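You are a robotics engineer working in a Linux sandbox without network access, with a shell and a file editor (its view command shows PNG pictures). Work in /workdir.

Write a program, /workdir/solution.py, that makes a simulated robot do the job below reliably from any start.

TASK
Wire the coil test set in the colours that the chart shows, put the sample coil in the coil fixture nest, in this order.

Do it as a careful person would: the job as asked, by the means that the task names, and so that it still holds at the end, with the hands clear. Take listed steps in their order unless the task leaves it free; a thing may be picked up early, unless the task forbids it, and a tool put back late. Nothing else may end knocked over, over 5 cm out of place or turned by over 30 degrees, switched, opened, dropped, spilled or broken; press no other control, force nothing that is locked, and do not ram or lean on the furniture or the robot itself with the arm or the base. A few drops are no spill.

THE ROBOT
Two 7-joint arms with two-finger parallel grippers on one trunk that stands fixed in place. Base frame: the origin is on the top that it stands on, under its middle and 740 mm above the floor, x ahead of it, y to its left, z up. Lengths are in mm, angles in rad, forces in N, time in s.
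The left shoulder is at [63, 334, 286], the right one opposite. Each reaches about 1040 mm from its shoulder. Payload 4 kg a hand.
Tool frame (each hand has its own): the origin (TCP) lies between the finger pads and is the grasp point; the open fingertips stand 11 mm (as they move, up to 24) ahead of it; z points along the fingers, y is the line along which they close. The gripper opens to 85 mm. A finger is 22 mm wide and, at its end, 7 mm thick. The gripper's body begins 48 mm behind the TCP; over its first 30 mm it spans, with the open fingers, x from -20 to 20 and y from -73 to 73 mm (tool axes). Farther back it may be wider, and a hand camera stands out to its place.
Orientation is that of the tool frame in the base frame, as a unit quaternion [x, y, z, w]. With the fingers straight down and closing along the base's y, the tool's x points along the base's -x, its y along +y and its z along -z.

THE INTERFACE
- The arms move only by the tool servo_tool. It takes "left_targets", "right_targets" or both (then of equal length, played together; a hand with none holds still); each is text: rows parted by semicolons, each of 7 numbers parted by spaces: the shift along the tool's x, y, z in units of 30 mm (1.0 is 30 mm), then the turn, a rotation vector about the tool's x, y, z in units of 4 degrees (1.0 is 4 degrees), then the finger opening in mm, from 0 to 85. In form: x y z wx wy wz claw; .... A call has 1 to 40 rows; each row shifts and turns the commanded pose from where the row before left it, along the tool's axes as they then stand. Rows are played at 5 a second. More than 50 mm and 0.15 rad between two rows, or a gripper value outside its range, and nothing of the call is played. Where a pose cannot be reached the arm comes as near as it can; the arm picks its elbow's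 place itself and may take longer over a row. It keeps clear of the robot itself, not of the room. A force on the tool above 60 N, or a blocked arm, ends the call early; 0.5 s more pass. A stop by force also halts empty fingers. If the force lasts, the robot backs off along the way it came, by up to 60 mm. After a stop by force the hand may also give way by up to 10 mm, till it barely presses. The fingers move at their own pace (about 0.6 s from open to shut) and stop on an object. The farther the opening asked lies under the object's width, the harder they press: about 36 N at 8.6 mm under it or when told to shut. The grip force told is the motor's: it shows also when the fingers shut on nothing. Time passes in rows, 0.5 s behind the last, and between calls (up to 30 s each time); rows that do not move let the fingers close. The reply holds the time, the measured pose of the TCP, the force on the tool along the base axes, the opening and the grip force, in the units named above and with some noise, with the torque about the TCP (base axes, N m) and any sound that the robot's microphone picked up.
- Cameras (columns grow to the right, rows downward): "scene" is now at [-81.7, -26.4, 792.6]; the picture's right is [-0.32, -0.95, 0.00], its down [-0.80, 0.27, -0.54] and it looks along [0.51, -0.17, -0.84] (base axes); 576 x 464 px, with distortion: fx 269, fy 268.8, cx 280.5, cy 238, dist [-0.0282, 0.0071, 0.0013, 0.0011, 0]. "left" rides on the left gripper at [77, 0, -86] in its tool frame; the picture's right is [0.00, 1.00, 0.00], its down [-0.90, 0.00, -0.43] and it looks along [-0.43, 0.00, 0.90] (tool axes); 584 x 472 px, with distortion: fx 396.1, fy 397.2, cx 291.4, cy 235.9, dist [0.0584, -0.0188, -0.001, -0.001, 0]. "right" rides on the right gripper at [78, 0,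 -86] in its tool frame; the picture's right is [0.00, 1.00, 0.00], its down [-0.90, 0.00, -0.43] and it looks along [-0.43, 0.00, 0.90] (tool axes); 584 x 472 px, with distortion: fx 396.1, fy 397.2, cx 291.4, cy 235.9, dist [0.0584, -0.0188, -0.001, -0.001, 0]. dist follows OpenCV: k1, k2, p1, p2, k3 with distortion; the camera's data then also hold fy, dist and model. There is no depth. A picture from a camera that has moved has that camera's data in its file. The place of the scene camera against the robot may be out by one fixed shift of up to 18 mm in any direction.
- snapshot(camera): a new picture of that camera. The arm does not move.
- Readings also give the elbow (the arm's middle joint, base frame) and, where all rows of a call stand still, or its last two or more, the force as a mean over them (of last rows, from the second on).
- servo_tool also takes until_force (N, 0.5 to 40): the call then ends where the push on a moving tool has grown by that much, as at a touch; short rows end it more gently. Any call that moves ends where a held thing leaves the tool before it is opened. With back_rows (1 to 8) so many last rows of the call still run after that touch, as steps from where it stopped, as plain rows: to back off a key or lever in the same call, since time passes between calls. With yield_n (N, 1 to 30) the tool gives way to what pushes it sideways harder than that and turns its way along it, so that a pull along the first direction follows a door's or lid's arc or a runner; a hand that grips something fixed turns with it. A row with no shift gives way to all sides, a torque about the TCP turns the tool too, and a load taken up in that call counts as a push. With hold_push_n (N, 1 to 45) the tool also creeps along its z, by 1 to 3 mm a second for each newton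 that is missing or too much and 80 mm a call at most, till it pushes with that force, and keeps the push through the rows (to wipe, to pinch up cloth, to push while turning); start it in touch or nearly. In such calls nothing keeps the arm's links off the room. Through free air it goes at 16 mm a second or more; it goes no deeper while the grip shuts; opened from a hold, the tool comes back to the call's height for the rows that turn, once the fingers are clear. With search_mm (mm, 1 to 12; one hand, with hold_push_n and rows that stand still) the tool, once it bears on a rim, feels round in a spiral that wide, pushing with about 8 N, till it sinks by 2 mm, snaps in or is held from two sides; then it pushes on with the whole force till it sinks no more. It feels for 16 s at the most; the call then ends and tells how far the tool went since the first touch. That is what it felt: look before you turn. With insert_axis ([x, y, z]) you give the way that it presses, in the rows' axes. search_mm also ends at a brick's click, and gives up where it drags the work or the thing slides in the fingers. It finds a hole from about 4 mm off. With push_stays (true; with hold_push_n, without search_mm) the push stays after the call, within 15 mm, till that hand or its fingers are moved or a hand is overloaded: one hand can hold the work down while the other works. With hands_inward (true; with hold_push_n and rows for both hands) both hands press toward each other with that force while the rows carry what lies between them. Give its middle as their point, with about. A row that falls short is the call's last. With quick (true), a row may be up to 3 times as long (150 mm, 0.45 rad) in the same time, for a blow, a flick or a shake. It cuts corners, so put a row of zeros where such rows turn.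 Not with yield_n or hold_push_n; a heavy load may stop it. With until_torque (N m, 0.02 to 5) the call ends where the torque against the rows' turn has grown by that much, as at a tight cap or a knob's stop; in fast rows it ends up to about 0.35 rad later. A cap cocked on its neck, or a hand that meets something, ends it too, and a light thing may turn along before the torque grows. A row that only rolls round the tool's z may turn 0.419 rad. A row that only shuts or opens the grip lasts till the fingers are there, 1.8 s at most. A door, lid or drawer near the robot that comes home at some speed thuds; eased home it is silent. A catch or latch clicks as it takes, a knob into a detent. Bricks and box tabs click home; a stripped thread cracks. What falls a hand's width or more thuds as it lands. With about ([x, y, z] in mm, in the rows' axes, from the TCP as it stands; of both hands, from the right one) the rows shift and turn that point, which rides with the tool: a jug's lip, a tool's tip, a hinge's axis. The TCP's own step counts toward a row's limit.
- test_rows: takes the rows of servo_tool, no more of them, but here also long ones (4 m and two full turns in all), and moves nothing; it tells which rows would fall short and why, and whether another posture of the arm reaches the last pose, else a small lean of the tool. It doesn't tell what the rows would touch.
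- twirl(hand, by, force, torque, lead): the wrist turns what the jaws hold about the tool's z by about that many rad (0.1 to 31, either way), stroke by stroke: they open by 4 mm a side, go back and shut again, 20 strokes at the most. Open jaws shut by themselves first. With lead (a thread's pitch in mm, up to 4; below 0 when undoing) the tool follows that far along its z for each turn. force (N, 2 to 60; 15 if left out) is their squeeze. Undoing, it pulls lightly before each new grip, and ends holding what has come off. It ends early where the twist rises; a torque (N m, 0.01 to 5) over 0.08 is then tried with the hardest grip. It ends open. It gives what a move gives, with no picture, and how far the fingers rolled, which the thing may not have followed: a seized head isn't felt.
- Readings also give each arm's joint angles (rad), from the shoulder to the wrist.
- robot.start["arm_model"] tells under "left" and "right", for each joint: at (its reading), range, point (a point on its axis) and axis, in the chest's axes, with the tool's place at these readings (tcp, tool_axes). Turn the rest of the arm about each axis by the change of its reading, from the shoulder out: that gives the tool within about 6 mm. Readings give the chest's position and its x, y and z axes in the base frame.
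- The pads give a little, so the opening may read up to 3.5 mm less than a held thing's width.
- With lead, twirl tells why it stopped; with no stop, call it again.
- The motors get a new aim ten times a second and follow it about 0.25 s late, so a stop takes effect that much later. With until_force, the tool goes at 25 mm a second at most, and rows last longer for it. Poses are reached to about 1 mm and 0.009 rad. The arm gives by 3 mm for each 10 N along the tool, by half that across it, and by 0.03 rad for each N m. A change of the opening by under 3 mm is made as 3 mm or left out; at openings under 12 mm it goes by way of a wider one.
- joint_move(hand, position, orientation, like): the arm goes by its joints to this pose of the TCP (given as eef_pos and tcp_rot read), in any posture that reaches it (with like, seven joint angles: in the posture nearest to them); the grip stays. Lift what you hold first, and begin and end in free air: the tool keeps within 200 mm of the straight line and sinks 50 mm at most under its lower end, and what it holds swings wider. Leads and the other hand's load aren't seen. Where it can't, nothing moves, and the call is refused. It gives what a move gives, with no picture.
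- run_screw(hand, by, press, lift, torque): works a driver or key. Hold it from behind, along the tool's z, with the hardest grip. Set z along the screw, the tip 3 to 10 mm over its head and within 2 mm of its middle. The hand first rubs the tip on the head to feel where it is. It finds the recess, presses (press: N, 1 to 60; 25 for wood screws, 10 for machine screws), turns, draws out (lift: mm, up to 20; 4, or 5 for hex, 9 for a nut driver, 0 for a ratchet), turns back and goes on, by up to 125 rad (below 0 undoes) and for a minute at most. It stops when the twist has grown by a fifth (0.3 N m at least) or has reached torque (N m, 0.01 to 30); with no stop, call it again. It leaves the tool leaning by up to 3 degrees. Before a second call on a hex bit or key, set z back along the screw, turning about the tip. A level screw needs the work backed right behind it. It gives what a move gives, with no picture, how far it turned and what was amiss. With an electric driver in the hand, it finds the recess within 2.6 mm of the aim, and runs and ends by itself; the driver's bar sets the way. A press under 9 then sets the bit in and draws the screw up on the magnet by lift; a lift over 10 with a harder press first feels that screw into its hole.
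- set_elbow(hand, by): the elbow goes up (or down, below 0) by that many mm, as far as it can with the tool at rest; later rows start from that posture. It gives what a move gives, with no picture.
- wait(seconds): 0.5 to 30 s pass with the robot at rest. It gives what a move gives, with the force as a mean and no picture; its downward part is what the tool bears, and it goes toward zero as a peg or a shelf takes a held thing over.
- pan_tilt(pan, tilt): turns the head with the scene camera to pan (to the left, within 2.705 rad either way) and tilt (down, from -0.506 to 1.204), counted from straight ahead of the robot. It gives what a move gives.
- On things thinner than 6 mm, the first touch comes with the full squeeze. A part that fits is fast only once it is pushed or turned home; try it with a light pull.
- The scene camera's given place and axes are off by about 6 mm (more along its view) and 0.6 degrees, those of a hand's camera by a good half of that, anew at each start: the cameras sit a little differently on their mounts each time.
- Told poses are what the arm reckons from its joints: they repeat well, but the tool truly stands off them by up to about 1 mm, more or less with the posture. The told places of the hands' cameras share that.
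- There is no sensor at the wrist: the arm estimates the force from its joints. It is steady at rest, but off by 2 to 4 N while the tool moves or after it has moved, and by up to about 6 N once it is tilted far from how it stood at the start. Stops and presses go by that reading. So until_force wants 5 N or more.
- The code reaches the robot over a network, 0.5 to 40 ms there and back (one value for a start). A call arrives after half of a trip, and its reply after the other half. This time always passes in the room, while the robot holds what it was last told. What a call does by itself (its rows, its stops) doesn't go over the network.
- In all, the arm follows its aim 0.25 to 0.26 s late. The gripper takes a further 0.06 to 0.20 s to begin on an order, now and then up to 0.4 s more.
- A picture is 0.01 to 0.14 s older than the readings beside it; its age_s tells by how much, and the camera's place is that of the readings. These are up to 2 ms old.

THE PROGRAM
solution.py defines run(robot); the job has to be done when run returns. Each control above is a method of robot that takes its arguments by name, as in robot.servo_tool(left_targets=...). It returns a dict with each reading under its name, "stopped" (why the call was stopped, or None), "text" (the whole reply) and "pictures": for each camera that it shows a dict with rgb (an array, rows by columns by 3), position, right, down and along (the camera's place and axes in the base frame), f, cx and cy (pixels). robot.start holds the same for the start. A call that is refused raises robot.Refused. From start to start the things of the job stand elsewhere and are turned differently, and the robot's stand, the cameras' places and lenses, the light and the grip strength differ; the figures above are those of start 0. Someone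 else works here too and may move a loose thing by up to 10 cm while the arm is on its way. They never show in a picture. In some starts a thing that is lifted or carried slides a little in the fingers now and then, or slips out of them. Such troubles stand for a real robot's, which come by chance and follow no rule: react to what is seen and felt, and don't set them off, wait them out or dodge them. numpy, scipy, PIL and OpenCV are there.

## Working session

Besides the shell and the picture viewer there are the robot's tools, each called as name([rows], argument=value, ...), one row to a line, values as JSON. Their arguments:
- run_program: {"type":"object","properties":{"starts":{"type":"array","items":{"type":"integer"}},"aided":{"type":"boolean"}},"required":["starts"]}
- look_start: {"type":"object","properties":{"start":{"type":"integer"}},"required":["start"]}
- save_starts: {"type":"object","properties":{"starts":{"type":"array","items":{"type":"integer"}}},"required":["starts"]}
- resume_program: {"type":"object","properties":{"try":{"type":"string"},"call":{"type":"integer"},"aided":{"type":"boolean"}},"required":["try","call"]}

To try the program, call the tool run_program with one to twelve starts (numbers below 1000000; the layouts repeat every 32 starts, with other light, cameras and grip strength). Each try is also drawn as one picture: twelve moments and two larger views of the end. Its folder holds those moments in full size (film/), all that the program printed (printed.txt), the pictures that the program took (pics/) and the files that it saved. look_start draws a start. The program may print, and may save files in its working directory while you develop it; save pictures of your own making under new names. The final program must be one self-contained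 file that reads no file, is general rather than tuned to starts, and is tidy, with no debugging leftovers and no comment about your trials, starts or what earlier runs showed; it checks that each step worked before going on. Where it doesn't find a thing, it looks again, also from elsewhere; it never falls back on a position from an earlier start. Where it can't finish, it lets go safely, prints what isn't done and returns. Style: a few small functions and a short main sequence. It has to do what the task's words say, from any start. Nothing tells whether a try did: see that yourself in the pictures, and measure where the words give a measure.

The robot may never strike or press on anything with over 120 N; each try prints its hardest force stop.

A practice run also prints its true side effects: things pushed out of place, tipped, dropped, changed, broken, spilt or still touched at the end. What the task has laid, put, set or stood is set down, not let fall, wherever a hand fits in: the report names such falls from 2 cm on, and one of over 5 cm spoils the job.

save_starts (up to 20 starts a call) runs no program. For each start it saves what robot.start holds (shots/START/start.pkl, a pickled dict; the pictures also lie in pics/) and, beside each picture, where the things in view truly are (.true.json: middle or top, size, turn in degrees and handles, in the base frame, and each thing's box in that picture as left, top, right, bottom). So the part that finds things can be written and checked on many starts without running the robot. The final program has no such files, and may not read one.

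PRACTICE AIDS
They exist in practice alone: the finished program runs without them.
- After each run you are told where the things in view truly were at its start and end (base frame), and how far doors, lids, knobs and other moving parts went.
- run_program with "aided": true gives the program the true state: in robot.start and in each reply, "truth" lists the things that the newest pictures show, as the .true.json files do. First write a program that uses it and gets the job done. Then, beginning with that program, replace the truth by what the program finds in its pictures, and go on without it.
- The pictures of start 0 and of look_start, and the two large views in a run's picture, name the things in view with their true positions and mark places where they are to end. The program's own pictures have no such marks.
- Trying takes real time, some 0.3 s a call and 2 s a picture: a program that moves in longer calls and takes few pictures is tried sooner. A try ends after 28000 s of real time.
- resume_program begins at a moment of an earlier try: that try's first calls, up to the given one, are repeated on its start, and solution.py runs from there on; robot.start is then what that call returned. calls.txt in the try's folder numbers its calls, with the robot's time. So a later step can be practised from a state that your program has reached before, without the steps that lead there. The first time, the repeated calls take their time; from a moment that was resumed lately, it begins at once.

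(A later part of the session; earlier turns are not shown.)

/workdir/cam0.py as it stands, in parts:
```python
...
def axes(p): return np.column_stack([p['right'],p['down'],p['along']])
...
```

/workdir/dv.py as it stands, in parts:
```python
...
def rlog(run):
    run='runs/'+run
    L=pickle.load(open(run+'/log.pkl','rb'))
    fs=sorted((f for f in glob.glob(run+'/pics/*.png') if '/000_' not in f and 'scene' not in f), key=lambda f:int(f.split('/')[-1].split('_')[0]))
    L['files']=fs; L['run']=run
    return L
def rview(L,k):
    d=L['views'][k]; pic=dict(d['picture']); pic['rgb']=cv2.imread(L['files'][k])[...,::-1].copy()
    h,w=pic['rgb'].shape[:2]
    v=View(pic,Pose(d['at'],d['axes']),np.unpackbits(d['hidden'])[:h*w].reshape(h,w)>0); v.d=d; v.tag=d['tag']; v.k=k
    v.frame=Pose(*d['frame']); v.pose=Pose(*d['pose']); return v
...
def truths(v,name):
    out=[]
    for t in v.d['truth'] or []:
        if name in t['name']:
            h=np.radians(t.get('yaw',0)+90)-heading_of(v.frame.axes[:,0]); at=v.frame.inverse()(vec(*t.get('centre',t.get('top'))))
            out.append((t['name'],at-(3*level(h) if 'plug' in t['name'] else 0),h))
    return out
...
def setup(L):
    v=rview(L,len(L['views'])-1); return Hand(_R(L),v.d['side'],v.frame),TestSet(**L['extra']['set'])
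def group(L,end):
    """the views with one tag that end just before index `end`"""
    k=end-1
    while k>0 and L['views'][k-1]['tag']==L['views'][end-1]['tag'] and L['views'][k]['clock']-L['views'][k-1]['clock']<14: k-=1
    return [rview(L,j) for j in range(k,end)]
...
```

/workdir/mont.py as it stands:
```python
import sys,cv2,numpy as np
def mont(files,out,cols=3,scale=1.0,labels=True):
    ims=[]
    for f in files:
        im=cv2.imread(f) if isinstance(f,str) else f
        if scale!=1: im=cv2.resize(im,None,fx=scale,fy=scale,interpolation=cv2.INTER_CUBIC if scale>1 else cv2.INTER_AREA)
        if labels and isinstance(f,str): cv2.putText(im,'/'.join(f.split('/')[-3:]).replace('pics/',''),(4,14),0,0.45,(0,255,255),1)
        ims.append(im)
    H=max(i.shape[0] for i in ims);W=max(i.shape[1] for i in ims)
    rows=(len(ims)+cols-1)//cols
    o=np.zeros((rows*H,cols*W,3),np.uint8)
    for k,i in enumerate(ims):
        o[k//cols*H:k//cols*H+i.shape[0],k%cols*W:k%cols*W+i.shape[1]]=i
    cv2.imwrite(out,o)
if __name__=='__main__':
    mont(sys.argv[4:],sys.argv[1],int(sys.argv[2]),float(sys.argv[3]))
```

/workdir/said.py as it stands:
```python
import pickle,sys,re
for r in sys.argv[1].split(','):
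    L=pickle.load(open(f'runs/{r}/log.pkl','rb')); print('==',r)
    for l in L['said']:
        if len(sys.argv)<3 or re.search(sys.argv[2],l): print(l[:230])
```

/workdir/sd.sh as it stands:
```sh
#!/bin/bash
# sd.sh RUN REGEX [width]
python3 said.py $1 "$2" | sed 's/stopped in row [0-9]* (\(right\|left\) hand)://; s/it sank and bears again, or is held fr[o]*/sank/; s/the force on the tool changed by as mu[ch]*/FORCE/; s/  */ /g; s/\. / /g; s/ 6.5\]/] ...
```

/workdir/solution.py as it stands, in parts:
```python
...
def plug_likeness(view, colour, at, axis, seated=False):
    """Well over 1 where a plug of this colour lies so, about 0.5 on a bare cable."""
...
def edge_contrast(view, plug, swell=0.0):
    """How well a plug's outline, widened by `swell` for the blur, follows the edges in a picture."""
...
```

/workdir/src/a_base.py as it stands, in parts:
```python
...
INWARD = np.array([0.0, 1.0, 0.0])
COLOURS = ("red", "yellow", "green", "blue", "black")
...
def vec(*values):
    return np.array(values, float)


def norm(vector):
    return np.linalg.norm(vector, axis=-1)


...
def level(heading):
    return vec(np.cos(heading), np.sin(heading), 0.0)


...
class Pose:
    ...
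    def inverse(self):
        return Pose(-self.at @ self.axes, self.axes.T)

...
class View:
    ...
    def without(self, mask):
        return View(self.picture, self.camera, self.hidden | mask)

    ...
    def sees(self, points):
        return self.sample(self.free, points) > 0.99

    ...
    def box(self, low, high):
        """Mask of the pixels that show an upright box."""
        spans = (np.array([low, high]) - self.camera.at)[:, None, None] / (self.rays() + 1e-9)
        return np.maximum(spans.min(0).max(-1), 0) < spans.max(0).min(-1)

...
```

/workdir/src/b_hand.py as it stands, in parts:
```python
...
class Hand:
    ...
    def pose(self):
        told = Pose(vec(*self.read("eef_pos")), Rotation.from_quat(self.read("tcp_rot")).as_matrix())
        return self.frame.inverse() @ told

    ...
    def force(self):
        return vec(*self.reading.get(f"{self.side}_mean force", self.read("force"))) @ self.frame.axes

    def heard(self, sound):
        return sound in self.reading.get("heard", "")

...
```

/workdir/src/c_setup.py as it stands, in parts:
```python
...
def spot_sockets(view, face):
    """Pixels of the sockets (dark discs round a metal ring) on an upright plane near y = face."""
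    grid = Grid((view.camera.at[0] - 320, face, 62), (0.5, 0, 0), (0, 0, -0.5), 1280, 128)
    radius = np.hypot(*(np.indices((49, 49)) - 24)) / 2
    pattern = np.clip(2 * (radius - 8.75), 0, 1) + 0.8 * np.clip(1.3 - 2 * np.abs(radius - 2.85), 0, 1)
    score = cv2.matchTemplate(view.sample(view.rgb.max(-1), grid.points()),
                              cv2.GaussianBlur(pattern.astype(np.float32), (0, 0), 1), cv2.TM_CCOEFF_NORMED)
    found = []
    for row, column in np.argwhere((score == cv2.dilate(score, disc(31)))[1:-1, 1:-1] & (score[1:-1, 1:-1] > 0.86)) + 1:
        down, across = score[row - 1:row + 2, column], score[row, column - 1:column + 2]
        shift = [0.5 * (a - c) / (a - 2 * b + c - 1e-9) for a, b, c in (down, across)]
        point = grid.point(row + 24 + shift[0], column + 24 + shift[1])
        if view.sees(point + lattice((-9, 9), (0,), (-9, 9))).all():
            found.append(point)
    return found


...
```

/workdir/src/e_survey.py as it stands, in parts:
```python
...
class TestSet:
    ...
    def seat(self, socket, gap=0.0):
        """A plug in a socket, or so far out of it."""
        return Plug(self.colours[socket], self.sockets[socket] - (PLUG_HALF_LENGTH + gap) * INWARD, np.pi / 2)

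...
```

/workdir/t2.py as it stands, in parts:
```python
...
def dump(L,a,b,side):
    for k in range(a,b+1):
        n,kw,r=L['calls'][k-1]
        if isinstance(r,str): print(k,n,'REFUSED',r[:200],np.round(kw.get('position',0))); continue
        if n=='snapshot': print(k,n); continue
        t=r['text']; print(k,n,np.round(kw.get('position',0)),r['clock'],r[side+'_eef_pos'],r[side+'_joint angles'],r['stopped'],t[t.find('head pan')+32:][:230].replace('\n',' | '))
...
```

```bash
cd /workdir; ./sd.sh 014_start17 "." 170 | head -120
```

```text
== 014_start17
v11 set [ 5.1 54.5 62 ]
v14 survey loose yel(-210,-8) blu(-306,-80) yel(294,-100) red(276,-216) red(-252,-226) blu(214,-74) gre(-382,-120) gre(140,-30) bla(-292,-190) bla(238,-182) | in | coil [
v14 costs {1: 1.2, 2: 0.3, 3: inf, 5: 0.0, 6: 1.6, 8: 4.2, 7: 0.3, 9: 0.0, 0: 1.7, 4: 0.0}
v14 job 9 blue[214 -74] h0 r0 s1.37 0.00 False
v16 grasp blue[216.1 -74] h2 r2 s1.05 cost 0.0 z27.2 open26 zaxis[ 17 1 -98] held[ 3.6 0 21.7] [t82 #43 w85.3 F[2, 1, -1] ]
v16 carried True [211.8 -77.6 88 ] [t98 #49 w13.3 F[0, 1, 0] ]
v17 search [ 0.5 -6 2.1] [-0.1, 8.8, 1.5] [t102 #51 w13.0 F[0, -2, 0] sank ]
v17 press True 7 [ 0.3 -0.4 1.3] [ -2.4 -21.4 -0.1] [t110 #58 w13.0 F[-2, -21, 0] heard: snap]
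v20 survey loose yel(-210,-14) yel(296,-100) blu(-246,-84) red(-252,-228) gre(-380,-120) red(276,-216) gre(140,-30) bla(-290,-190) bla(238,-182) | in 9:-2/1.3 | coil [329
v20 costs {1: 1.2, 2: 0.3, 3: inf, 5: 0.1, 6: 1.5, 8: 4.2, 7: 1.5, 0: 1.7, 4: 0.0}
v20 job 7 blue[-246 -84] h172 r0 s1.40 1.55 False
v22 grasp blue[-248.1 -82.6 7.1] h175 r1 s1.10 cost 1.0 z31.2 open26 zaxis[-17 1 -98] held[-3.1 0 25 ] [t140 #74 w85.3 F[1, 0, 0] ]
v22 carried True [-161.9 -84.3 88 ] [t173 #82 w13.0 F[1, 0, 0] ]
v23 search [ 0.7 -4.4 2.2] [0.1, 1.8, 0.1] [t184 #84 w13.0 F[1, -1, 1] sank ]
v23 press True 5 [0.2 0.5 2 ] [ 0.4 -14.9 -0.3] [t190 #89 w13.0 F[1, -14, -1] heard: snap]
v26 survey loose yel(-206,-16) yel(296,-100) red(276,-216) red(-252,-226) gre(142,-30) bla(-290,-192) gre(-368,-120) bla(236,-182) | in 7:-1/1.3 9:-2/1.3 | coil [329 -22 
v26 costs {1: 1.2, 2: 0.3, 3: inf, 5: 0.1, 6: 1.5, 8: 2.0, 0: 1.7, 4: 0.0}
v26 job 5 yellow[ 296 -100] h7 r0 s1.37 0.05 True
v28 grasp yellow[ 295.1 -100.6 6.9] h10 r1 s1.08 cost 0.1 z29.6 open26 zaxis[ 17 3 -98] held[ 3.3 0 23.6] [t219 #105 w85.3 F[1, 1, 0] ]
v28 carried True [ 93.5 -130.9 200.8] [t249 #111 w13.0 F[0, 0, 0] ]
v29 search [ 0.7 -5.6 4.7] [0.0, 9.2, 5.5] [t257 #113 w13.0 F[0, -1, 0] sank ]
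v29 press True 5 [0.3 0.8 3.6] [ -0.6 -17.4 -0.6] [t263 #118 w13.0 F[-1, -15, -2] heard: snap]
v32 survey loose yel(-206,-36) red(276,-216) red(-252,-226) gre(142,-30) gre(-368,-120) bla(-290,-192) bla(240,-182) | in 5:0/1.3 7:-1/1.3 9:-1/1.3 | coil [329 -22 0.] [t
v32 costs {1: 1.2, 2: 0.3, 3: 2.0, 6: 1.5, 8: 2.0, 0: 1.7, 4: 0.0}
v32 job 3 yellow[-206 -36] h180 r0 s1.54 2.02 False
v34 grasp yellow[-205.7 -36.9 7.2] h178 r1 s1.10 cost 1.9 z28.7 open20 zaxis[ 0 21 -98] held[-4 0 21.8] [t292 #134 w85.3 F[2, 0, 0] ]
v34 carried True [-191.2 -51.8 88 ] [t316 #142 w13.3 F[1, 2, 0] ]
v35 search [ 0.1 -5.3 3.3] [-0.3, 10.7, 3.1] [t322 #144 w13.3 F[1, -1, 0] sank ]
v35 press True 4 [ 0.4 -0.1 2 ] [ -0.2 -20.1 0.2] [t326 #148 w13.3 F[1, -18, 0] heard: snap]
v38 survey loose red(-254,-228) red(276,-216) gre(140,-32) gre(-370,-120) bla(-292,-190) bla(240,-182) | in 3:1/1.2 5:1/1.3 7:-1/1.3 9:-1/1.3 | coil [329 -22 0.] [t346 #1
v38 costs {1: 1.2, 2: 0.3, 6: 1.5, 8: 2.3, 0: 1.7, 4: 0.0}
v38 job 8 green[140 -32] h22 r0 s1.26 2.29 False
v40 grasp green[140.3 -31.3 6.7] h24 r1 s1.01 cost 2.4 z28.1 open44 zaxis[ 17 29 -94] held[-1.9 -0 23.5] [t355 #164 w85.3 F[1, 1, 0] ]
v40 carried True [142.7 -51.5 88 ] [t381 #172 w13.0 F[0, 0, 0] ]
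v41 search [ 0.4 -8 2 ] [-0.1, 10.7, 1.4] [t385 #174 w13.0 F[1, -2, 0] sank ]
v41 press True 5 [-0.1 -3.9 1.7] [ 0 -14.5 -0.8] [t391 #179 w13.0 F[0, -15, -1] heard: snap]
v44 survey loose red(-252,-228) gre(-278,-120) red(276,-216) bla(-290,-190) bla(238,-182) | in 3:0/1.3 5:0/1.3 7:-1/1.3 8:-2/1.2 9:-1/1.3 | coil [329 -22 0.] [t410 #190 w
v44 costs {1: 1.2, 2: 0.3, 6: 0.3, 0: 1.7, 4: 0.0}
v44 job 6 green[-278 -120] h172 r0 s1.40 0.32 False
v46 grasp green[-279.6 -119.7 7.1] h171 r1 s1.04 cost 1.7 z31.2 open26 zaxis[-17 3 -98] held[-3.1 0 25 ] [t421 #195 w85.3 F[2, 1, 0] ]
v46 carried True [-197.1 -112.5 88 ] [t454 #203 w13.0 F[0, 1, 0] ]
v47 search [-0.2 -4.8 3.1] [-0.2, 10.0, 2.9] [t460 #205 w13.0 F[1, 0, -1] sank ]
v47 press True 5 [0 0.5 2.3] [ -0.4 -16.2 -0.4] [t465 #210 w13.0 F[0, -14, -1] heard: snap]
v50 survey loose red(276,-216) red(-252,-228) bla(-286,-192) bla(236,-184) | in 3:0/1.3 5:0/1.3 6:-2/1.3 7:-1/1.3 8:-2/1.2 9:-1/1.3 | coil [329 -22 0.] [t484 #221 w85.3 F
v50 costs {1: 1.2, 2: 0.3, 0: 1.7, 4: 0.0}
v50 job 1 red[-252 -228] h180 r0 s1.35 1.17 True
v52 grasp red[-252.4 -226.2 7 ] h181 r1 s1.09 cost 2.4 z31.2 open26 zaxis[-17 0 -98] held[ 0.9 0 24.4] [t494 #226 w85.3 F[2, 1, 0] ]
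v52 carried True [-368.8 -119.7 344.6] [t540 #234 w13.0 F[0, 0, 1] ]
v53 search [ 1.2 -4.6 2.4] [0.6, 9.7, 1.3] [t544 #236 w13.0 F[0, -1, 0] sank ]
v53 press True 3 [1.5 0.5 1.3] [ 2.2 -14.6 -0.9] [t548 #239 w13.0 F[3, -14, 3] heard: snap]
v56 survey loose red(0,-228) bla(236,-184) bla(-286,-192) | in 1:0/1.3 3:1/1.3 5:1/1.3 6:-2/1.2 7:0/1.3 8:-2/1.2 9:-1/1.3 | coil [329 -22 0.] [t563 #249 w85.3 F[2, 2, -2]
v56 costs {2: 0.8, 0: 3.1, 4: 0.0}
v56 job 2 red[ 0 -228] h330 r0 s1.43 0.76 False
v58 grasp red[ 2.2 -227.8 7.6] h329 r0 s1.05 cost inf [t573 #254 w85.3 F[2, 1, 0] ]
v61 survey loose red(2,-228) bla(-286,-190) bla(236,-184) | in 1:-1/1.3 3:0/1.3 5:0/1.3 6:-2/1.3 7:-1/1.3 8:-2/1.3 9:-1/1.3 | coil [329 -22 0.] [t586 #261 w85.3 F[2, 1, -
v61 costs {2: 0.8, 0: 2.0, 4: 0.0}
v61 job 2 red[ 2 -228] h330 r0 s1.38 0.76 False
v63 grasp red[ 2.2 -227.7 7.7] h329 r0 s1.04 cost inf [t595 #266 w85.3 F[2, 0, 0] ]
v66 survey loose red(2,-228) bla(-286,-190) bla(236,-184) | in 1:-1/1.3 3:0/1.3 5:-1/1.3 6:-2/1.3 7:-1/1.3 8:-2/1.3 9:-1/1.3 | coil [329 -22 0.] [t608 #273 w85.3 F[2, 1, 
v66 costs {2: 0.8, 0: 2.0, 4: 0.0}
v66 job 2 red[ 2 -228] h330 r0 s1.37 0.76 False
v66 tug 2 102 [ 2 -228 0.] (array([ -43.7, -203 , 26.8]), array([-122 , -112.1, 26.8]))
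v66 tugged True [t627 #280 w2.5 F[0, 2, 1] ]
v69 survey loose red(-48,-144) bla(-350,-168) bla(158,-188) | in 1:-1/1.3 3:0/1.3 5:0/1.3 6:-2/1.3 7:-1/1.3 8:-2/1.2 9:-2/1.3 | coil [329 -22 0.] [t643 #290 w85.3 F[2, 0,
v69 costs {2: 0.6, 0: 2.8, 4: 0.3}
v69 job 2 red[ -48 -144] h22 r0 s1.38 0.58 False
v71 grasp red[ -48.5 -143.8 6.7] h25 r1 s1.07 cost 0.4 z29.5 open26 zaxis[ 0 0 -100] held[ 4 0 22.8] [t652 #295 w85.3 F[0, 1, 0] ]
v71 carried True [ -91.5 -130.2 88 ] [t677 #303 w13.0 F[1, 0, 0] ]
v72 search [-0 -4.1 2.1] [0.1, 10.0, 1.1] [t681 #305 w13.0 F[1, -1, 0] sank ]
v72 press True 4 [0.4 0.3 1.6] [ 0.5 -16.2 1.3] [t685 #309 w13.0 F[2, -16, 1] heard: snap]
v75 survey loose bla(-350,-168) bla(160,-188) | in 1:-1/1.3 2:-2/1.3 3:0/1.3 5:0/1.3 6:-2/1.3 7:-1/1.3 8:-2/1.3 9:-1/1.3 | coil [329 -22 0.] [t704 #320 w85.3 F[1, 1, -2] 
v75 costs {0: 2.8, 4: 0.4}
v75 job 0 black[-350 -168] h210 r0 s1.13 2.81 True
v77 grasp black[-352 -169.9 6.9] h208 r0 s0.60 cost 2.5 z28.2 open26 zaxis[-44 -24 -87] held[-1.2 0 25.3] [t718 #325 w85.3 F[1, 2, 0] ]
v77 carried True [-412.3 -110.6 103.6] [t749 #333 w13.3 F[0, 0, 1] ]
v78 search [ 1.9 -2.6 2 ] [0.8, 9.2, 1.3] [t753 #335 w13.0 F[0, -1, 0] sank ]
v78 press True 4 [1.3 2.3 1.3] [ 0.3 -24.7 1.7] [t758 #339 w13.0 F[0, -24, 3] heard: snap]
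v81 survey loose bla(92,-190) | in 0:9/0.6 1:1/1.3 2:0/1.3 3:1/1.2 5:0/1.3 6:-2/1.2 7:-1/1.3 8:-2/1.2 9:-1/1.3 | coil [329 -22 0.] [t778 #350 w85.3 F[1, 1, -1] ]
v81 no grip [0.9 0.6 8.6] [t793 #356 w29.9 F[2, 1, 1] ]
v91 survey loose bla(94,-190) | in 1:0/1.3 2:-1/1.3 3:1/1.3 5:1/1.3 6:-2/1.2 7:0/1.3 8:-2/1.2 9:-1/1.3 | coil [325 -18 0.] [t843 #379 w85.3 F[1, 2, 0] ]
v91 costs {0: inf, 4: inf}
v91 job 4 black[ 94 -190] h337 r0 s0.94 inf True
v91 tug 4 105 [ 94 -190 0.] (array([ -60.2, -149.5, 24.5]), array([-119.6, -141 , 24.5]))
v91 tugged True [t869 #386 w2.9 F[2, 1, 0] ]
v101 survey loose bla(-360,-6) | in 1:0/1.3 2:-1/1.3 3:2/1.2 5:0/1.3 6:-2/1.2 7:-1/1.3 8:-2/1.2 9:-1/1.3 | coil [326 -18 0.] [t921 #410 w85.0 F[1, 1, 0] ]
v101 costs {0: inf, 4: inf}
v101 job 0 black[-360 -6] h187 r0 s0.92 inf True
v101 tug 0 15 [-360 -6 0.] None
v111 survey loose | in 1:0/1.3 2:-1/1.3 3:1/1.3 5:0/1.3 6:-2/1.3 7:-1/1.3 8:-2/1.2 9:-1/1.3 | coil [326 -18 0.] [t981 #431 w85.0 F[0, 1, 0] ]
v111 costs {0: inf}
v111 job 0 None inf False
v111 tug 0 1 [0 0 0.] None
v121 survey loose | in 1:-1/1.3 2:-1/1.3 3:1/1.3 5:0/1.3 6:-2/1.2 7:-1/1.3 8:-2/1.2 9:-1/1.3 | coil [326 -18 0.] [t1042 #452 w85.0 F[-1, 3, 0] ]
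v121 costs {0: inf}
v121 job 0 None inf False
v121 tug 0 1 [0 0 0.] None
v131 survey loose | in 1:0/1.3 2:-1/1.3 3:2/1.3 5:0/1.3 6:-2/1.3 7:-1/1.3 8:-2/1.2 9:-1/1.3 | coil [326 -18 0.] [t1102 #473 w85.0 F[-1, 2, 0] ]
v131 costs {0: inf}
v131 job 0 None inf False
v131 tug 0 1 [0 0 0.] None
v141 survey loose bla(-360,-6) | in 1:0/1.3 2:-1/1.3 3:1/1.3 5:0/1.3 6:-2/1.3 7:-1/1.3 8:-2/1.2 9:-1/1.3 | coil [325 -18 0.] [t1162 #494 w85.0 F[0, 1, -1] ]
v141 costs {0: inf, 4: inf}
v141 job 0 black[-360 -6] h187 r0 s0.90 inf True
v141 tug 0 15 [-360 -6 0.] None
v151 survey loose | in 1:-1/1.3 2:-1/1.3 3:1/1.3 5:0/1.3 6:-2/1.3 7:0/1.3 8:-2/1.2 9:-1/1.3 | coil [326 -18 0.] [t1220 #515 w85.0 F[1, 1, 1] ]
v151 costs {0: inf}
v151 job 0 None inf False
v151 tug 0 1 [0 0 0.] None
v161 survey loose | in 1:-1/1.3 2:-1/1.3 3:1/1.3 5:0/1.3 6:-2/1.2 7:-1/1.3 8:-2/1.2 9:-1/1.3 | coil [326 -21 0.] [t1280 #536 w85.0 F[0, 2, 0] ]
v161 costs {0: inf}
v161 job 0 None inf False
v161 tug 0 1 [0 0 0.] None
v171 survey loose | in 1:-1/1.3 2:-1/1.3 3:0/1.3 5:0/1.3 6:-2/1.3 7:-1/1.3 8:-2/1.2 9:-1/1.3 | coil [326 -18 0.] [t1340 #557 w85.0 F[0, 1, 0] ]
v171 costs {0: inf}
v171 job 0 None inf False
v171 tug 0 1 [0 0 0.] None
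v181 survey loose | in 1:0/1.3 2:-1/1.3 3:1/1.3 5:0/1.3 6:-2/1.2 7:-1/1.3 8:-2/1.2 9:-1/1.3 | coil [325 -20 0.] [t1398 #578 w85.0 F[-2, 1, 1] ]
v181 costs {0: inf}
v181 job 0 None inf False
```

```bash
cd /workdir; cat > t5.py <<'E'
from dv import *
L=rlog('014_start17')
for k in list(range(75,95))+[100,110]:
    v=rview(L,k)
    print(k,v.tag,round(v.d['clock']),[(n,a.round(1).tolist(),round(np.degrees(h))) for n,a,h in truths(v,'plug') if 'black' in n])
for i in range(333,357):
    n,kw,r=L['calls'][i]
    if isinstance(r,dict): print(i,n,{k:v for k,v in kw.items() if 'targets' not in k and k not in('like','orientation')},np.round(r['right_eef_pos'],1),np.round(r['right_force']),round(r['right_gripper_width'],1),(r['stopped'] or '')[:40],r.get('heard'))
E
python3 t5.py | cut -c1-220
```

```text
75 close 716 [('black plug', [-349.3, -168.7, 7.0], 208), ('black plug', [155.2, -188.3, 7.0], -11)]
76 close 718 [('black plug', [-349.3, -168.7, 7.0], 208), ('black plug', [155.2, -188.3, 7.0], -11)]
77 held 749 [('black plug', [-369.9, -44.1, 29.0], 91), ('black plug', [93.3, -190.8, 7.0], -20)]
78 survey 768 [('black plug', [-369.0, -21.1, 30.0], 90), ('black plug', [93.3, -190.8, 7.0], -20)]
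79 survey 772 [('black plug', [-369.0, -21.1, 30.0], 90), ('black plug', [93.3, -190.8, 7.0], -20)]
80 survey 778 [('black plug', [-369.0, -21.1, 30.0], 90), ('black plug', [93.3, -190.8, 7.0], -20)]
81 survey 799 [('black plug', [-368.9, -21.1, 29.0], 92), ('black plug', [93.3, -190.8, 7.0], -20)]
82 survey 802 [('black plug', [-368.9, -21.1, 29.0], 92), ('black plug', [93.3, -190.8, 7.0], -20)]
83 survey 808 [('black plug', [-368.9, -21.1, 29.0], 92), ('black plug', [93.3, -190.8, 7.0], -20)]
84 survey 813 [('black plug', [-368.9, -21.1, 29.0], 92), ('black plug', [93.3, -190.8, 7.0], -20)]
85 survey 818 [('black plug', [-368.9, -21.1, 29.0], 92), ('black plug', [93.3, -190.8, 7.0], -20)]
86 survey 825 [('black plug', [-368.9, -21.1, 29.0], 92), ('black plug', [93.3, -190.8, 7.0], -20)]
87 survey 830 [('black plug', [-368.9, -21.1, 29.0], 92), ('black plug', [93.3, -190.8, 7.0], -20)]
88 survey 838 [('black plug', [-368.9, -21.1, 29.0], 92), ('black plug', [93.3, -190.8, 7.0], -20)]
89 survey 841 [('black plug', [-368.9, -21.1, 29.0], 92), ('black plug', [93.3, -190.8, 7.0], -20)]
90 survey 844 [('black plug', [-368.9, -21.1, 29.0], 92), ('black plug', [93.3, -190.8, 7.0], -20)]
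91 survey 878 [('black plug', [-368.9, -21.1, 30.0], 91), ('black plug', [31.3, -188.8, 7.0], -22)]
92 survey 882 [('black plug', [-368.9, -21.1, 30.0], 91), ('black plug', [31.3, -188.8, 7.0], -22)]
93 survey 888 [('black plug', [-368.9, -21.1, 30.0], 91), ('black plug', [31.3, -188.8, 7.0], -22)]
94 survey 893 [('black plug', [-368.9, -21.1, 30.0], 91), ('black plug', [31.3, -188.8, 7.0], -22)]
100 survey 922 [('black plug', [-368.9, -21.1, 30.0], 91), ('black plug', [31.3, -188.8, 7.0], -22)]
110 survey 981 [('black plug', [-368.9, -21.1, 30.0], 91), ('black plug', [31.3, -188.8, 7.0], -22)]Traceback (most recent call last):
  File "/workdir/t5.py", line 8, in <module>
    if isinstance(r,dict): print(i,n,{k:v for k,v in kw.items() if 'targets' not in k and k not in('like','orientation')},np.round(r['right_eef_pos'],1),np.round(r['right_force']),round(r['right_gripper_width'],1),(r['stopped'] or '')[:40],r.get('heard'))
                                                                                                                                   ~^^^^^^^^^^^^^^^^^
KeyError: 'right_eef_pos'
```

```bash
cd /workdir; cat > t5.py <<'E'
from dv import *
L=rlog('014_start17')
H,T=setup(L)
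for i in range(332,343):
    n,kw,r=L['calls'][i]
    if isinstance(r,dict) and 'right_eef_pos' in r:
        H.reading=r
        print(i,n,{k:v for k,v in kw.items() if 'targets' not in k and k not in('like','orientation','insert_axis')},H.pose.at,H.pose.axes[:,2]*100,H.force,round(r['right_gripper_width'],1),(r['stopped'] or '')[:40],r.get('heard'))
v=rview(L,77); print(v.pose.at, truths(v,'black plug'), v.pose.inverse()(truths(v,'black plug')[0][1]))
print(T.sockets[0])
# all snaps: true y before/after
for run in ['014_start%d'%s for s in (0,2,8,12,17,25)]:
    L=rlog(run); v=rview(L,len(L['views'])-1)
    for k in range(len(L['views'])-1,0,-1):
        if L['views'][k]['tag']=='survey': break
    ys={}
    for j in range(k-2,k+1):
        for n,a,h in truths(rview(L,j),'plug'):
            if a[2]>20: ys[round(a[0]/10)]=round(a[1],1)
    print(run,sorted(ys.items()))
E
python3 t5.py | cut -c1-260
```

```text
332 servo_tool {'until_force': 12} [-357.1  -54.6   46.5] [-51.1  48.8 -70.8] [0.1 0.4 1.1] 13.3  None
334 servo_tool {'hold_push_n': 12, 'search_mm': 6} [-355.3  -32.    48.9] [-51.6  46.7 -71.9] [ 0.8 -4.3  1.8] 13.0 stopped in row 10 (right hand): it sank  None
335 servo_tool {} [-355.3  -32.1   48.5] [-51.9  47.2 -71.2] [ -1.8 -10.8  -1.1] 13.0  None
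336 servo_tool {} [-355.4  -31.5   48.3] [-51.7  47.6 -71.1] [ -1.3 -18.    1.7] 13.0  None
337 servo_tool {} [-356.   -29.4   48.1] [-50.9  48.7 -71. ] [ -0.7 -20.6   1.3] 13.0  None
338 servo_tool {} [-355.9  -27.1   48.2] [-51.   48.5 -71.1] [  0.4 -24.3   2.8] 13.0  snap
339 servo_tool {} [-355.8  -27.2   47.8] [-51.3  49.1 -70.4] [ 0.2 -0.4  0.2] 13.0  None
340 servo_tool {} [-355.9  -27.4   48.1] [-51.6  48.7 -70.5] [-0.2 -0.3  1.6] 23.8  None
341 servo_tool {} [-356.   -27.4  123.4] [-51.6  48.7 -70.5] [0.4 0.9 1. ] 23.8  None
342 servo_tool {} [-356.   -27.4  123.2] [-51.5  48.8 -70.5] [0.4 0.9 0.5] 85.3  None
[-357.1  -54.6   46.5] [('black plug', array([-369.9,  -44.1,   29. ]), np.float64(1.5887574948889833)), ('black plug', array([  93.3, -190.8,    7. ]), np.float64(-0.3485579748247225))] [ 1.4  0.2 24.1]
[-369.8    0.    29.6]
014_start0 [(-39, np.float64(-15.0)), (-34, np.float64(-15.0)), (-23, np.float64(-15.2)), (-18, np.float64(-9.8)), (-9, np.float64(-15.3)), (-4, np.float64(-15.4)), (0, np.float64(-16.4)), (5, np.float64(-15.5)), (15, np.float64(-15.6)), (20, np.float64(-15.6)
014_start2 [(-35, np.float64(-16.5)), (-30, np.float64(-16.5)), (-19, np.float64(-16.4)), (-14, np.float64(-16.4)), (-5, np.float64(-16.4)), (0, np.float64(-16.4)), (9, np.float64(-16.3)), (23, np.float64(-16.3))]
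014_start8 [(-37, np.float64(-15.9)), (-32, np.float64(-16.9)), (-21, np.float64(-15.8)), (-16, np.float64(-15.8)), (-6, np.float64(-15.7)), (-1, np.float64(-15.7)), (3, np.float64(-15.7)), (8, np.float64(-15.6)), (17, np.float64(-15.6)), (22, np.float64(-15.6
014_start12 [(-37, np.float64(-16.1)), (-32, np.float64(-16.1)), (-21, np.float64(-16.1)), (-16, np.float64(-16.1)), (-7, np.float64(-17.1)), (-2, np.float64(-18.0)), (3, np.float64(-10.0)), (7, np.float64(-16.0)), (17, np.float64(-17.0)), (22, np.float64(-16.
014_start17 [(-37, np.float64(-21.1)), (-32, np.float64(-16.1)), (-21, np.float64(-16.0)), (-16, np.float64(-10.0)), (-2, np.float64(-15.9)), (3, np.float64(-15.9)), (8, np.float64(-15.9)), (17, np.float64(-15.8)), (22, np.float64(-15.8))]
014_start25 [(-38, np.float64(-15.8)), (-33, np.float64(-9.8)), (-22, np.float64(-15.7)), (-17, np.float64(-15.6)), (-8, np.float64(-15.6)), (-3, np.float64(-15.5)), (2, np.float64(-15.5)), (6, np.float64(-15.4)), (16, np.float64(-15.4)), (21, np.float64(-15.3
```

```bash
cd /workdir; cat > t5.py <<'E'
import pickle,glob,collections,re
C=collections.Counter()
for f in sorted(glob.glob('runs/01[1-4]*/log.pkl')):
    L=pickle.load(open(f,'rb'))
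    for i,(n,kw,r) in enumerate(L['calls']):
        if isinstance(r,dict):
            s=r.get('stopped'); 
            if s: C[re.sub(r'[0-9.]+|right|left','',s)[:110]]+=1
            if 'thud' in (r.get('heard') or '') or 'pop' in (r.get('heard') or '') or (s and ('left the' in s or 'leave' in s or 'slip' in s)): print(f,i,round(r['clock']),r.get('heard'),s)
        else: C['refused '+re.sub(r'[0-9.]+','',r)[:100]]+=1
for k,v in C.most_common(): print(v,k)
E
python3 t5.py; ./sd.sh 014_start0,014_start12,014_start25 "coil |lowered|placed|over nest" 170 | grep -v survey
```

```text
runs/014_start17/log.pkl 759 1893 thud stopped in row 1 (right hand): the force on the tool changed by as much as was asked; the commanded pose now lies on the row's line, as far along as the tool got
94 stopped in row  ( hand): it sank and bears again, or is held from two sides; the commanded pose is now the mea
59 refused it found no way there; nothing moved
33 stopped in row  ( hand): the force on the tool changed by as much as was asked; the commanded pose now lies on
2 stopped in row  ( hand): the arm was blocked; the commanded pose is now the measured one
== 014_start0
v93 coil likeness 0.87 [353 -32 0.]
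v93 coil [350.1 -32.3 2.1] 22.00 (array([ 0.5, 0.1, -0.9]), array([ 0.5, -0.1, -0.9]))
v94 over nest [t978 #429 w34.0 F[0, 0, 1] ]
v95 lowered [ 0 -0.9 7.4] [t981 #432 w34.0 F[0, 0, 2] FORCE ]
v95 lowered [-3.2 0.3 7.7] [t983 #434 w34.0 F[-1, 0, 2] FORCE ]
v95 lowered [ 2.9 -0.5 7.3] [t985 #436 w34.0 F[-1, 1, 2] FORCE ]
v98 coil likeness 0.60 [-22.6 58 62 ]
v98 placed (array([-1.6, 1.5, 2.2]), np.float64(4.0))
== 014_start12
v84 coil likeness 0.80 [ 295 -199 0.]
v84 coil [ 294 -199.6 0.8] 54.00 (array([ 0.2, 0 , -1 ]), array([ 0.1, 0.1, -1 ]))
v85 over nest [t844 #365 w35.2 F[1, -1, 0] ]
v86 lowered [ 0 -0.2 1.4] [t847 #368 w35.2 F[1, 0, 0] FORCE ]
v89 coil likeness 0.79 [ 4.4 52 62 ]
v89 placed (array([ 0 , -0.2, 1.1]), np.float64(77.0))
v89 coil [ 4.5 54.8 63.1] 77.00 (array([ 0., 0., -1.]), array([ 0., 0., -1.]))
v90 over nest [t870 #384 w34.9 F[0, -1, 1] ]
v91 lowered [-0.1 0.2 6.1] [t872 #387 w34.9 F[2, -2, 0] FORCE ]
v91 lowered [ 1.8 -1.5] [t875 #389 w34.9 F[-1, -1, 3] FORCE ]
v91 lowered [-2.1 1.8 6.2] [t877 #391 w34.9 F[2, -1, 2] FORCE ]
v94 coil likeness 0.89 [ 4.4 51 62 ]
v94 placed (array([ 0.2, -2.7, 1.8]), np.float64(88.0))
== 014_start25
v120 coil likeness 0.79 [ 286 -173 0.]
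v120 coil [ 283.1 -173.3 -0.4] 7.00 (array([ 0.6, 0.2, -0.8]), array([ 0.6, 0.1, -0.8]))
v121 over nest [t1330 #554 w35.1 F[-2, 2, -4] ]
v122 lowered [0.4 0.2 0.5] [t1333 #557 w35.1 F[0, 0, 1] FORCE ]
v125 coil likeness 0.77 [-9.7 54 62 ]
v125 placed (array([0.1, 0.5, 0.4]), np.float64(13.0))
v125 coil [-9.6 55.5 62.4] 13.00 (array([ 0., 0., -1.]), array([ 0., 0., -1.]))
v126 over nest [t1355 #573 w35.1 F[1, 0, -3] ]
v127 lowered [-0.2 0.1 5.5] [t1357 #576 w35.1 F[1, 0, 0] FORCE ]
v127 lowered [ 1 -2.2 6.4] [t1360 #578 w34.8 F[1, -1, -1] FORCE ]
v127 lowered [-0.9 1.7 5.5] [t1362 #580 w34.8 F[-1, -1, -2] FORCE ]
v130 coil likeness 0.80 [-5.7 55 62 ]
v130 placed (array([3.9, 0.3, 1 ]), np.float64(8.0))
v130 coil [-5.8 55.3 63 ] 8.00 (array([ 0., 0., -1.]), array([ 0., 0., -1.]))
v131 over nest [t1383 #596 w35.1 F[0, 0, -1] ]
v132 lowered [-0.6 0.5 6.7] [t1386 #599 w35.1 F[1, 1, 1] FORCE ]
v132 lowered [3.1 1.5 6.7] [t1388 #601 w35.1 F[2, 1, -2] FORCE ]
v132 lowered [-2 -1.6 7.2] [t1391 #603 w35.1 F[-1, 2, -1] FORCE ]
v135 coil likeness 0.72 [-9.7 55 62 ]
v135 placed (array([ 0.7, -0.1, 0.1]), np.float64(11.0))
v135 coil [-9 54.9 62.1] 11.00 (array([ 0., 0., -1.]), array([ 0., 0., -1.]))
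v136 over nest [t1414 #619 w35.1 F[1, 1, -1] ]
v137 lowered [0.1 0.1 5.5] [t1417 #622 w35.1 F[1, 1, 0] FORCE ]
v137 lowered [ 1.4 -1.7 6.2] [t1419 #624 w35.1 F[2, 0, -2] FORCE ]
v137 lowered [-0.9 3 5.4] [t1421 #626 w35.1 F[-3, 1, -1] FORCE ]
v140 coil likeness 0.79 [-5.7 52 62 ]
v140 placed (array([ 4.5, -0.1, 0.6]), np.float64(67.0))
v140 coil [-5.2 54.9 62.6] 67.00 (array([ 0., 0., -1.]), array([ 0., 0., -1.]))
v141 over nest [t1440 #642 w36.0 F[1, 2, -2] ]
v142 lowered [0.1 0.2 9.6] [t1442 #645 w36.0 F[1, 1, 0] FORCE ]
v142 lowered [2.2 1.1 9.4] [t1445 #647 w36.0 F[2, 1, 0] FORCE ]
v142 lowered [-2.6 -1 10.2] [t1447 #649 w36.0 F[-1, 0, 0] FORCE ]
v145 coil likeness -0.22 [73.3 73 62 ]
v145 placed None
```

```bash
cd /workdir; cat > t5.py <<'E'
from dv import *
out=[]
for s in (0,2,8,12,17,25):
    L=rlog('014_start%d'%s); H,T=setup(L)
    ends=[k+1 for k,d in enumerate(L['views']) if d['tag']=='survey' and (k+1==len(L['views']) or L['views'][k+1]['tag']!='survey' or L['views'][k+1]['clock']-d['clock']>=14)]
    for e in ends[:14]:
        vs=group(L,e)[:3]
        tr=[t for v in vs for t in truths(v,'plug')]
        vs=[v.without(v.box(*T.cases)) for v in vs]
        for k,c in enumerate(T.colours):
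            m=[a for n,a,h in tr if abs(a[0]-T.sockets[k,0])<8 and a[2]>22 and a[1]>-40]
            tg=None if not m else (-16-m[0][1] if m[0][1]<-12.5 else -10-m[0][1])
            gaps=np.arange(-4.,15.)
            places=np.array([T.seat(k,g).at for g in gaps])
            clear=[v for v in vs if v.sees(places[[4,4,-1]]-np.outer((0,12,20),INWARD)).all()]
            if not clear: continue
            sc=np.mean([plug_likeness(v,c,places,INWARD,seated=True) for v in clear],0)
            ec=np.array([np.mean([edge_contrast(v,T.seat(k,g),0.3) for v in clear]) for g in gaps])
            out.append((s,e,k,c,tg,gaps[sc.argmax()],sc.max(),gaps[ec.argmax()],ec.max(),len(clear)))
pickle.dump(out,open('/tmp/gaps.pkl','wb'))
import collections
for c in COLOURS:
    P=[o for o in out if o[3]==c and o[4] is not None]; E=[o for o in out if o[3]==c and o[4] is None]
    print(c,'plugged',len(P),'like',np.percentile([o[6] for o in P],(0,5,50))*10,'edge',np.percentile([o[8] for o in P],(0,5,50))*10,'| empty',len(E),np.percentile([o[6] for o in E],(50,95,100))*10,np.percentile([o[8] for o in E],(50,95,100))*10)
    print('   err like',sorted(collections.Counter(round(o[5]-o[4]) for o in P).items()),'\n   err edge',sorted(collections.Counter(round(o[7]-o[4]) for o in P).items()))
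print([o for o in out if o[4] is not None and o[4]>1.5])
E
time python3 t5.py | sed 's/np.float64//g; s/np.float32//g' | cut -c1-900
```

```text
red plugged 19 like [11.5 12.2 13.3] edge [2.7 3.  4.2] | empty 133 [0. 0. 0.] [-0.1 -0.   0. ]
   err like [(-3, 1), (-2, 1), (-1, 9), (0, 5), (1, 3)] 
   err edge [(-1, 1), (0, 6), (1, 11), (13, 1)]
yellow plugged 82 like [10.8 10.9 13.2] edge [2.2 2.8 4.2] | empty 70 [0.  0.6 1.2] [-0.   0.2  0.3]
   err like [(-2, 3), (-1, 19), (0, 33), (1, 20), (2, 5), (8, 1), (9, 1)] 
   err edge [(-1, 1), (0, 10), (1, 26), (2, 31), (3, 12), (4, 1), (6, 1)]
green plugged 96 like [11.1 11.6 12.4] edge [2.  2.7 3.6] | empty 59 [0.  0.7 0.7] [0.2 0.4 0.5]
   err like [(-4, 2), (-3, 30), (-2, 40), (-1, 15), (0, 2), (1, 5), (2, 2)] 
   err edge [(-2, 8), (-1, 32), (0, 39), (1, 14), (2, 1), (4, 1), (5, 1)]
blue plugged 102 like [12.3 12.8 13.2] edge [2.7 3.4 4.1] | empty 53 [0.  1.7 1.8] [-0.1 -0.   0.1]
   err like [(-2, 8), (-1, 68), (0, 17), (1, 9)] 
   err edge [(-1, 2), (0, 40), (1, 41), (2, 16), (3, 1), (6, 1), (7, 1)]
black plugged 39 like [ 6.   7.8 10.3] edge [2.4 2.7 4. ] | empty 112 [0.4 0.9 1.3] [0.  0.3 0.4]
   err like [(-4, 3), (-2, 3), (-1, 6), (0, 8), (1, 8), (2, 6), (3, 1), (4, 2), (5, 1), (10, 1)] 
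   err edge [(-1, 2), (0, 24), (1, 9), (9, 1), (12, 2), (14, 1)]
[(12, 44, 5, 'yellow', (2.0396725642993196), (1.0), (1.3176728), (1.0), (0.3597772), 2), (12, 50, 5, 'yellow', (2.0396725642993196), (1.0), (1.3382852), (3.0), (0.5300298), 1), (12, 55, 5, 'yellow', (2.0396725642993196), (1.0), (1.3291527), (3.0), (0.4314445), 3), (12, 61, 5, 'yellow', (2.0396725642993196), (1.0), (1.3368127), (3.0), (0.5155675), 1), (12, 67, 5, 'yellow', (2.0396725642993196), (1.0), (1.3238256), (2.0), (0.41003892), 2), (12, 70, 5, 'yellow', (2.0396725642993196), (1.0), (1.3315529), (3.0), (0.4526287), 3), (12, 76, 5, 'yellow', (2.0396725642993196), (1.0), (1.3306777), (3.0), (0.4408424), 2), (12, 82, 5, 'yellow', (2.0396725642993196), (1.0), (1.3357339), (3.0), (0.4520693), 3), (17, 81, 0, 'black', (5.102755512829933), (9.0), (0.6029586), (5.0), (0.26982182), 1), (17, 91, 0, 'black', (5.100874820319422), (9.0), (0.64133334), (6.0), (0.33292577), 1)]
real	0m47.984s
user	0m46.168s
sys	0m1.162s
```

```bash
cd /workdir; cat > t5.py <<'E'
from dv import *
for s in (0,8,12,25):
    L=rlog('014_start%d'%s); H,T=setup(L)
    hist={}
    for k in range(11,len(L['views'])):
        d=L['views'][k]
        class V: pass
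        v=V(); v.d=d; v.frame=Pose(*d['frame'])
        for t in d['truth'] or []:
            if 'plug' in t['name']:
                a=vec(*t['centre']); b=v.frame.inverse()(a)
                if 25<b[2]<35 and b[1]>-25:
                    j=int(np.argmin(np.abs(T.sockets[:,0]-b[0]))); h=hist.setdefault(j,[]); y=(abs(int(a[1])),t.get('yaw'))
                    if not h or h[-1][1]!=y: h.append((k,y))
    print(s,{j:h for j,h in hist.items() if any(y[0]!=113 for _,y in h)})
E
python3 t5.py | cut -c1-900; ./sd.sh 014_start12 "press|search|job" 150
```

```text
0 {6: [(53, (114, 0.0))]}
8 {1: [(95, (114, 0.0))]}
12 {8: [(29, (114, 0.0))], 5: [(41, (115, 0.0))], 4: [(64, (114, 0.0)), (79, (114, -1.0))]}
25 {}
== 014_start12
v14 job 9 blue[290 -80] h0 r0 s1.40 0.06 False
v17 search [-0.3 -6.9 1.8] [-0.1, 8.2, 1.3] [t104 #51 w12.8 F[1, -2, 0] sank ]
v17 press True 8 [-0.5 -0.6 1.3] [ -1.9 -22.1 -0.4] [t113 #59 w12.8 F[-2, -24, 0] heard: snap]
v20 job 7 blue[-232 -90] h180 r0 s1.45 0.13 False
v23 search [ 0.3 -6.7 2.4] [0.2, 5.7, 1.3] [t179 #85 w12.8 F[3, -2, 1] sank ]
v23 press True 6 [-0.6 -1.1 1.1] [ -2.6 -20.8 0.2] [t186 #91 w12.8 F[0, -21, 2] heard: snap]
v26 job 8 green[284 -42] h0 r0 s1.28 1.26 True
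v29 search [ 0.8 -4.5 0.5] [1.2, 5.9, -0.2] [t267 #117 w12.8 F[1, -2, 2] sank heard: snap]
v32 job 6 green[-104 -52] h202 r0 s1.41 1.28 False
v35 search [ 0.4 -2.7 2.3] [-0.3, 14.7, 1.6] [t324 #142 w13.1 F[1, -3, 2] sank ]
v35 press True 2 [ 0.2 -1.5 1.8] [ 0.4 -9.2 -0.4] [t326 #144 w13.1 F[2, -10, 2] heard: snap]
v38 job 5 yellow[ 126 -142] h0 r0 s1.38 0.00 False
v41 search [ 0.2 -1.4 0.9] [0.4, 4.4, -0.1] [t383 #168 w12.8 F[2, -4, 0] sank heard: snap]
v44 job 3 yellow[-426 -152] h180 r0 s1.53 2.01 False
v47 search [ -0.4 -10.7 3.8] [0.1, 8.8, 3.2] [t462 #198 w13.1 F[4, -2, 0] sank ]
v47 press True 5 [-0.4 -3.3 2.5] [ -0.5 -19.1 -3 ] [t467 #203 w12.8 F[2, -20, -2] heard: snap]
v50 job 1 red[-196 -250] h180 r0 s1.46 1.70 True
v55 job 0 black[-324 -208] h172 r0 s1.21 2.79 True
v58 search [ 2.2 -5.9 2.4] [1.7, 10.7, 2.2] [t561 #241 w12.8 F[0, -4, 0] sank ]
v58 press True 3 [ 1.4 -1 1.8] [ -0.3 -16.6 -0.6] [t564 #244 w12.8 F[1, -18, 0] heard: snap]
v61 job 4 black[ 60 -238] h345 r0 s1.06 0.08 False
v64 search [ 0.1 -5.4 2.4] [-0.7, 9.6, 1.4] [t618 #270 w12.8 F[1, -3, 2] sank ]
v64 press True 4 [-0.3 -1 1.9] [ 0.9 -15.1 0.5] [t622 #274 w12.8 F[2, -18, 3] heard: snap]
v67 job 1 red[-196 -252] h180 r0 s1.38 1.07 True
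v70 job 2 red[ 364 -102] h14 r0 s1.35 0.74 False
v73 search [ 0 -3.2 1.3] [0.2, 5.9, 0.9] [t728 #313 w12.8 F[0, -4, 2] sank ]
v73 press True 3 [-0.4 0.9 0.7] [ 1.4 -13.3 -2.3] [t731 #316 w12.8 F[2, -15, 0] heard: snap]
v76 job 1 red[-122 -168] h127 r0 s1.53 1.43 False
v79 search [ 0.4 -5.5 1.9] [0.1, 5.4, 0.7] [t791 #341 w12.8 F[0, -3, 0] sank ]
v79 press True 3 [ 0.4 -0 1.2] [ 1.4 -16 -0.8] [t795 #344 w12.8 F[2, -16, 0] heard: snap]
```

```bash
cd /workdir; cat > t5.py <<'E'
from dv import *
for s in (17,12,0):
    L=rlog('014_start%d'%s); H,T=setup(L)
    snaps=[i for i,c in enumerate(L['calls']) if c[0]=='snapshot' and c[1]['camera']!='scene']
    for k,d in enumerate(L['views']):
        if d['tag']!='held': continue
        v=rview(L,k); tr=[(n,a,h) for n,a,h in truths(v,'plug') if norm(a-v.pose.at)<40]
        if not tr: continue
        n,a,h=min(tr,key=lambda t:norm(t[1]-v.pose.at))
        if np.sin(h)<0: a=a+6*level(h)
        loc=v.pose.inverse()(a); row=[]
        for i in range(snaps[k]+1,snaps[k]+20):
            nm,kw,r=L['calls'][i]
            if not isinstance(r,dict) or nm!='servo_tool': break
            H.reading=r
            if H.width>16: break
            row.append('%.1f/%d%s'%(H.pose(loc)[1]+16,-H.force[1],'*' if H.heard('snap') else ''))
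        print(s,n[:3],'pitch%d'%np.degrees(np.arcsin(v.pose.axes[1,2])),' '.join(row))
E
python3 t5.py | cut -c1-200
```

```text
17 blu pitch8 -6.3/5 -6.4/4 -6.3/8 -6.0/10 -5.4/13 -4.1/16 -1.9/18 -0.3/20* -0.2/2
17 blu pitch8 -5.3/5 -5.3/4 -5.2/8 -5.3/12 -4.6/16 -0.2/14* -0.3/1
17 yel pitch8 -6.4/6 -6.1/4 -6.0/10 -6.0/14 -4.3/16 0.3/17* 0.3/1
17 yel pitch-1 -5.7/5 -5.7/7 -5.2/11 -3.9/17 0.4/18* 0.4/2
17 gre pitch18 -4.3/6 -4.3/5 -4.3/9 -4.1/12 -3.7/15 -0.0/14* -0.1/1
17 gre pitch8 -6.5/6 -6.6/4 -6.4/9 -5.7/12 -4.1/15 -0.6/15* -0.3/0
17 red pitch8 -5.7/3 -5.6/8 -4.3/14 -0.2/14* -0.2/0
17 red pitch-1 -5.5/4 -5.5/6 -5.2/11 -3.1/14 -0.7/15* -0.7/0
17 bla pitch29 -6.0/4 -6.0/10 -5.3/18 -2.9/20 -0.7/24* -0.6/0
17 bla pitch5 -90.9/0 -90.6/-1
12 blu pitch8 -6.7/5 -6.8/6 -6.5/11 -6.2/12 -6.1/16 -5.4/18 -4.6/22 -4.2/25 -0.1/24* -0.2/3
12 blu pitch9 -6.4/7 -6.5/5 -6.1/11 -5.5/12 -4.6/16 -4.0/20 0.1/20* 0.1/2
12 gre pitch18 -1.0/8*
12 gre pitch-1 -1.6/6 -1.6/7 0.1/10* 0.1/5
12 yel pitch12 -2.0/8*
12 yel pitch46 -7.3/8 -6.8/7 -6.7/15 -6.6/19 -4.0/22 0.4/20* 0.4/3
12 bla pitch28 -5.4/8 -5.4/12 -2.1/16 -0.2/18* -0.2/3
12 bla pitch10 -5.8/7 -5.9/8 -5.2/11 -2.4/15 -1.2/17* -1.0/3
12 red pitch20 -4.3/6 -4.2/10 -3.2/15 0.1/15* 0.2/2
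12 red pitch9 -6.4/5 -6.3/11 -5.3/18 -0.5/18* -0.4/2
0 blu pitch8 -5.1/5 -5.1/5 -4.6/9 -3.6/11 0.8/10* 0.8/2
0 blu pitch8 0.3/6*
0 gre pitch-1 -12.2/6 -18.9/-1 -11.8/6 -18.5/0 -62.8/-1 -62.2/0
0 yel pitch18 -5.6/6 -5.6/5 -5.4/11 -4.9/14 -4.1/19 0.4/18* 0.4/1
0 yel pitch-1 -2.0/3 -2.0/4 -1.6/12 3.2/11* 3.2/0
0 gre pitch1 -1.0/7 -1.0/4 -1.1/8 0.7/10* 0.7/1
0 gre pitch9 -3.7/7 -3.6/4 -3.9/9 -0.5/9* -0.5/0
0 bla pitch27 -5.3/4 -5.3/11 -4.8/19 -0.9/20 -0.7/29 1.3/32* 1.2/2
0 bla pitch-2 -7.2/5 -7.2/5 -5.9/9 -5.8/14 -5.3/18 -5.0/22 -2.9/25 1.3/24* 1.4/2
0 red pitch8 -2.5/4 -2.5/7 0.9/8* 0.9/0
0 red pitch-1 -5.7/5 -5.7/5 -4.9/11 -4.1/15 0.3/14* 0.5/0
```

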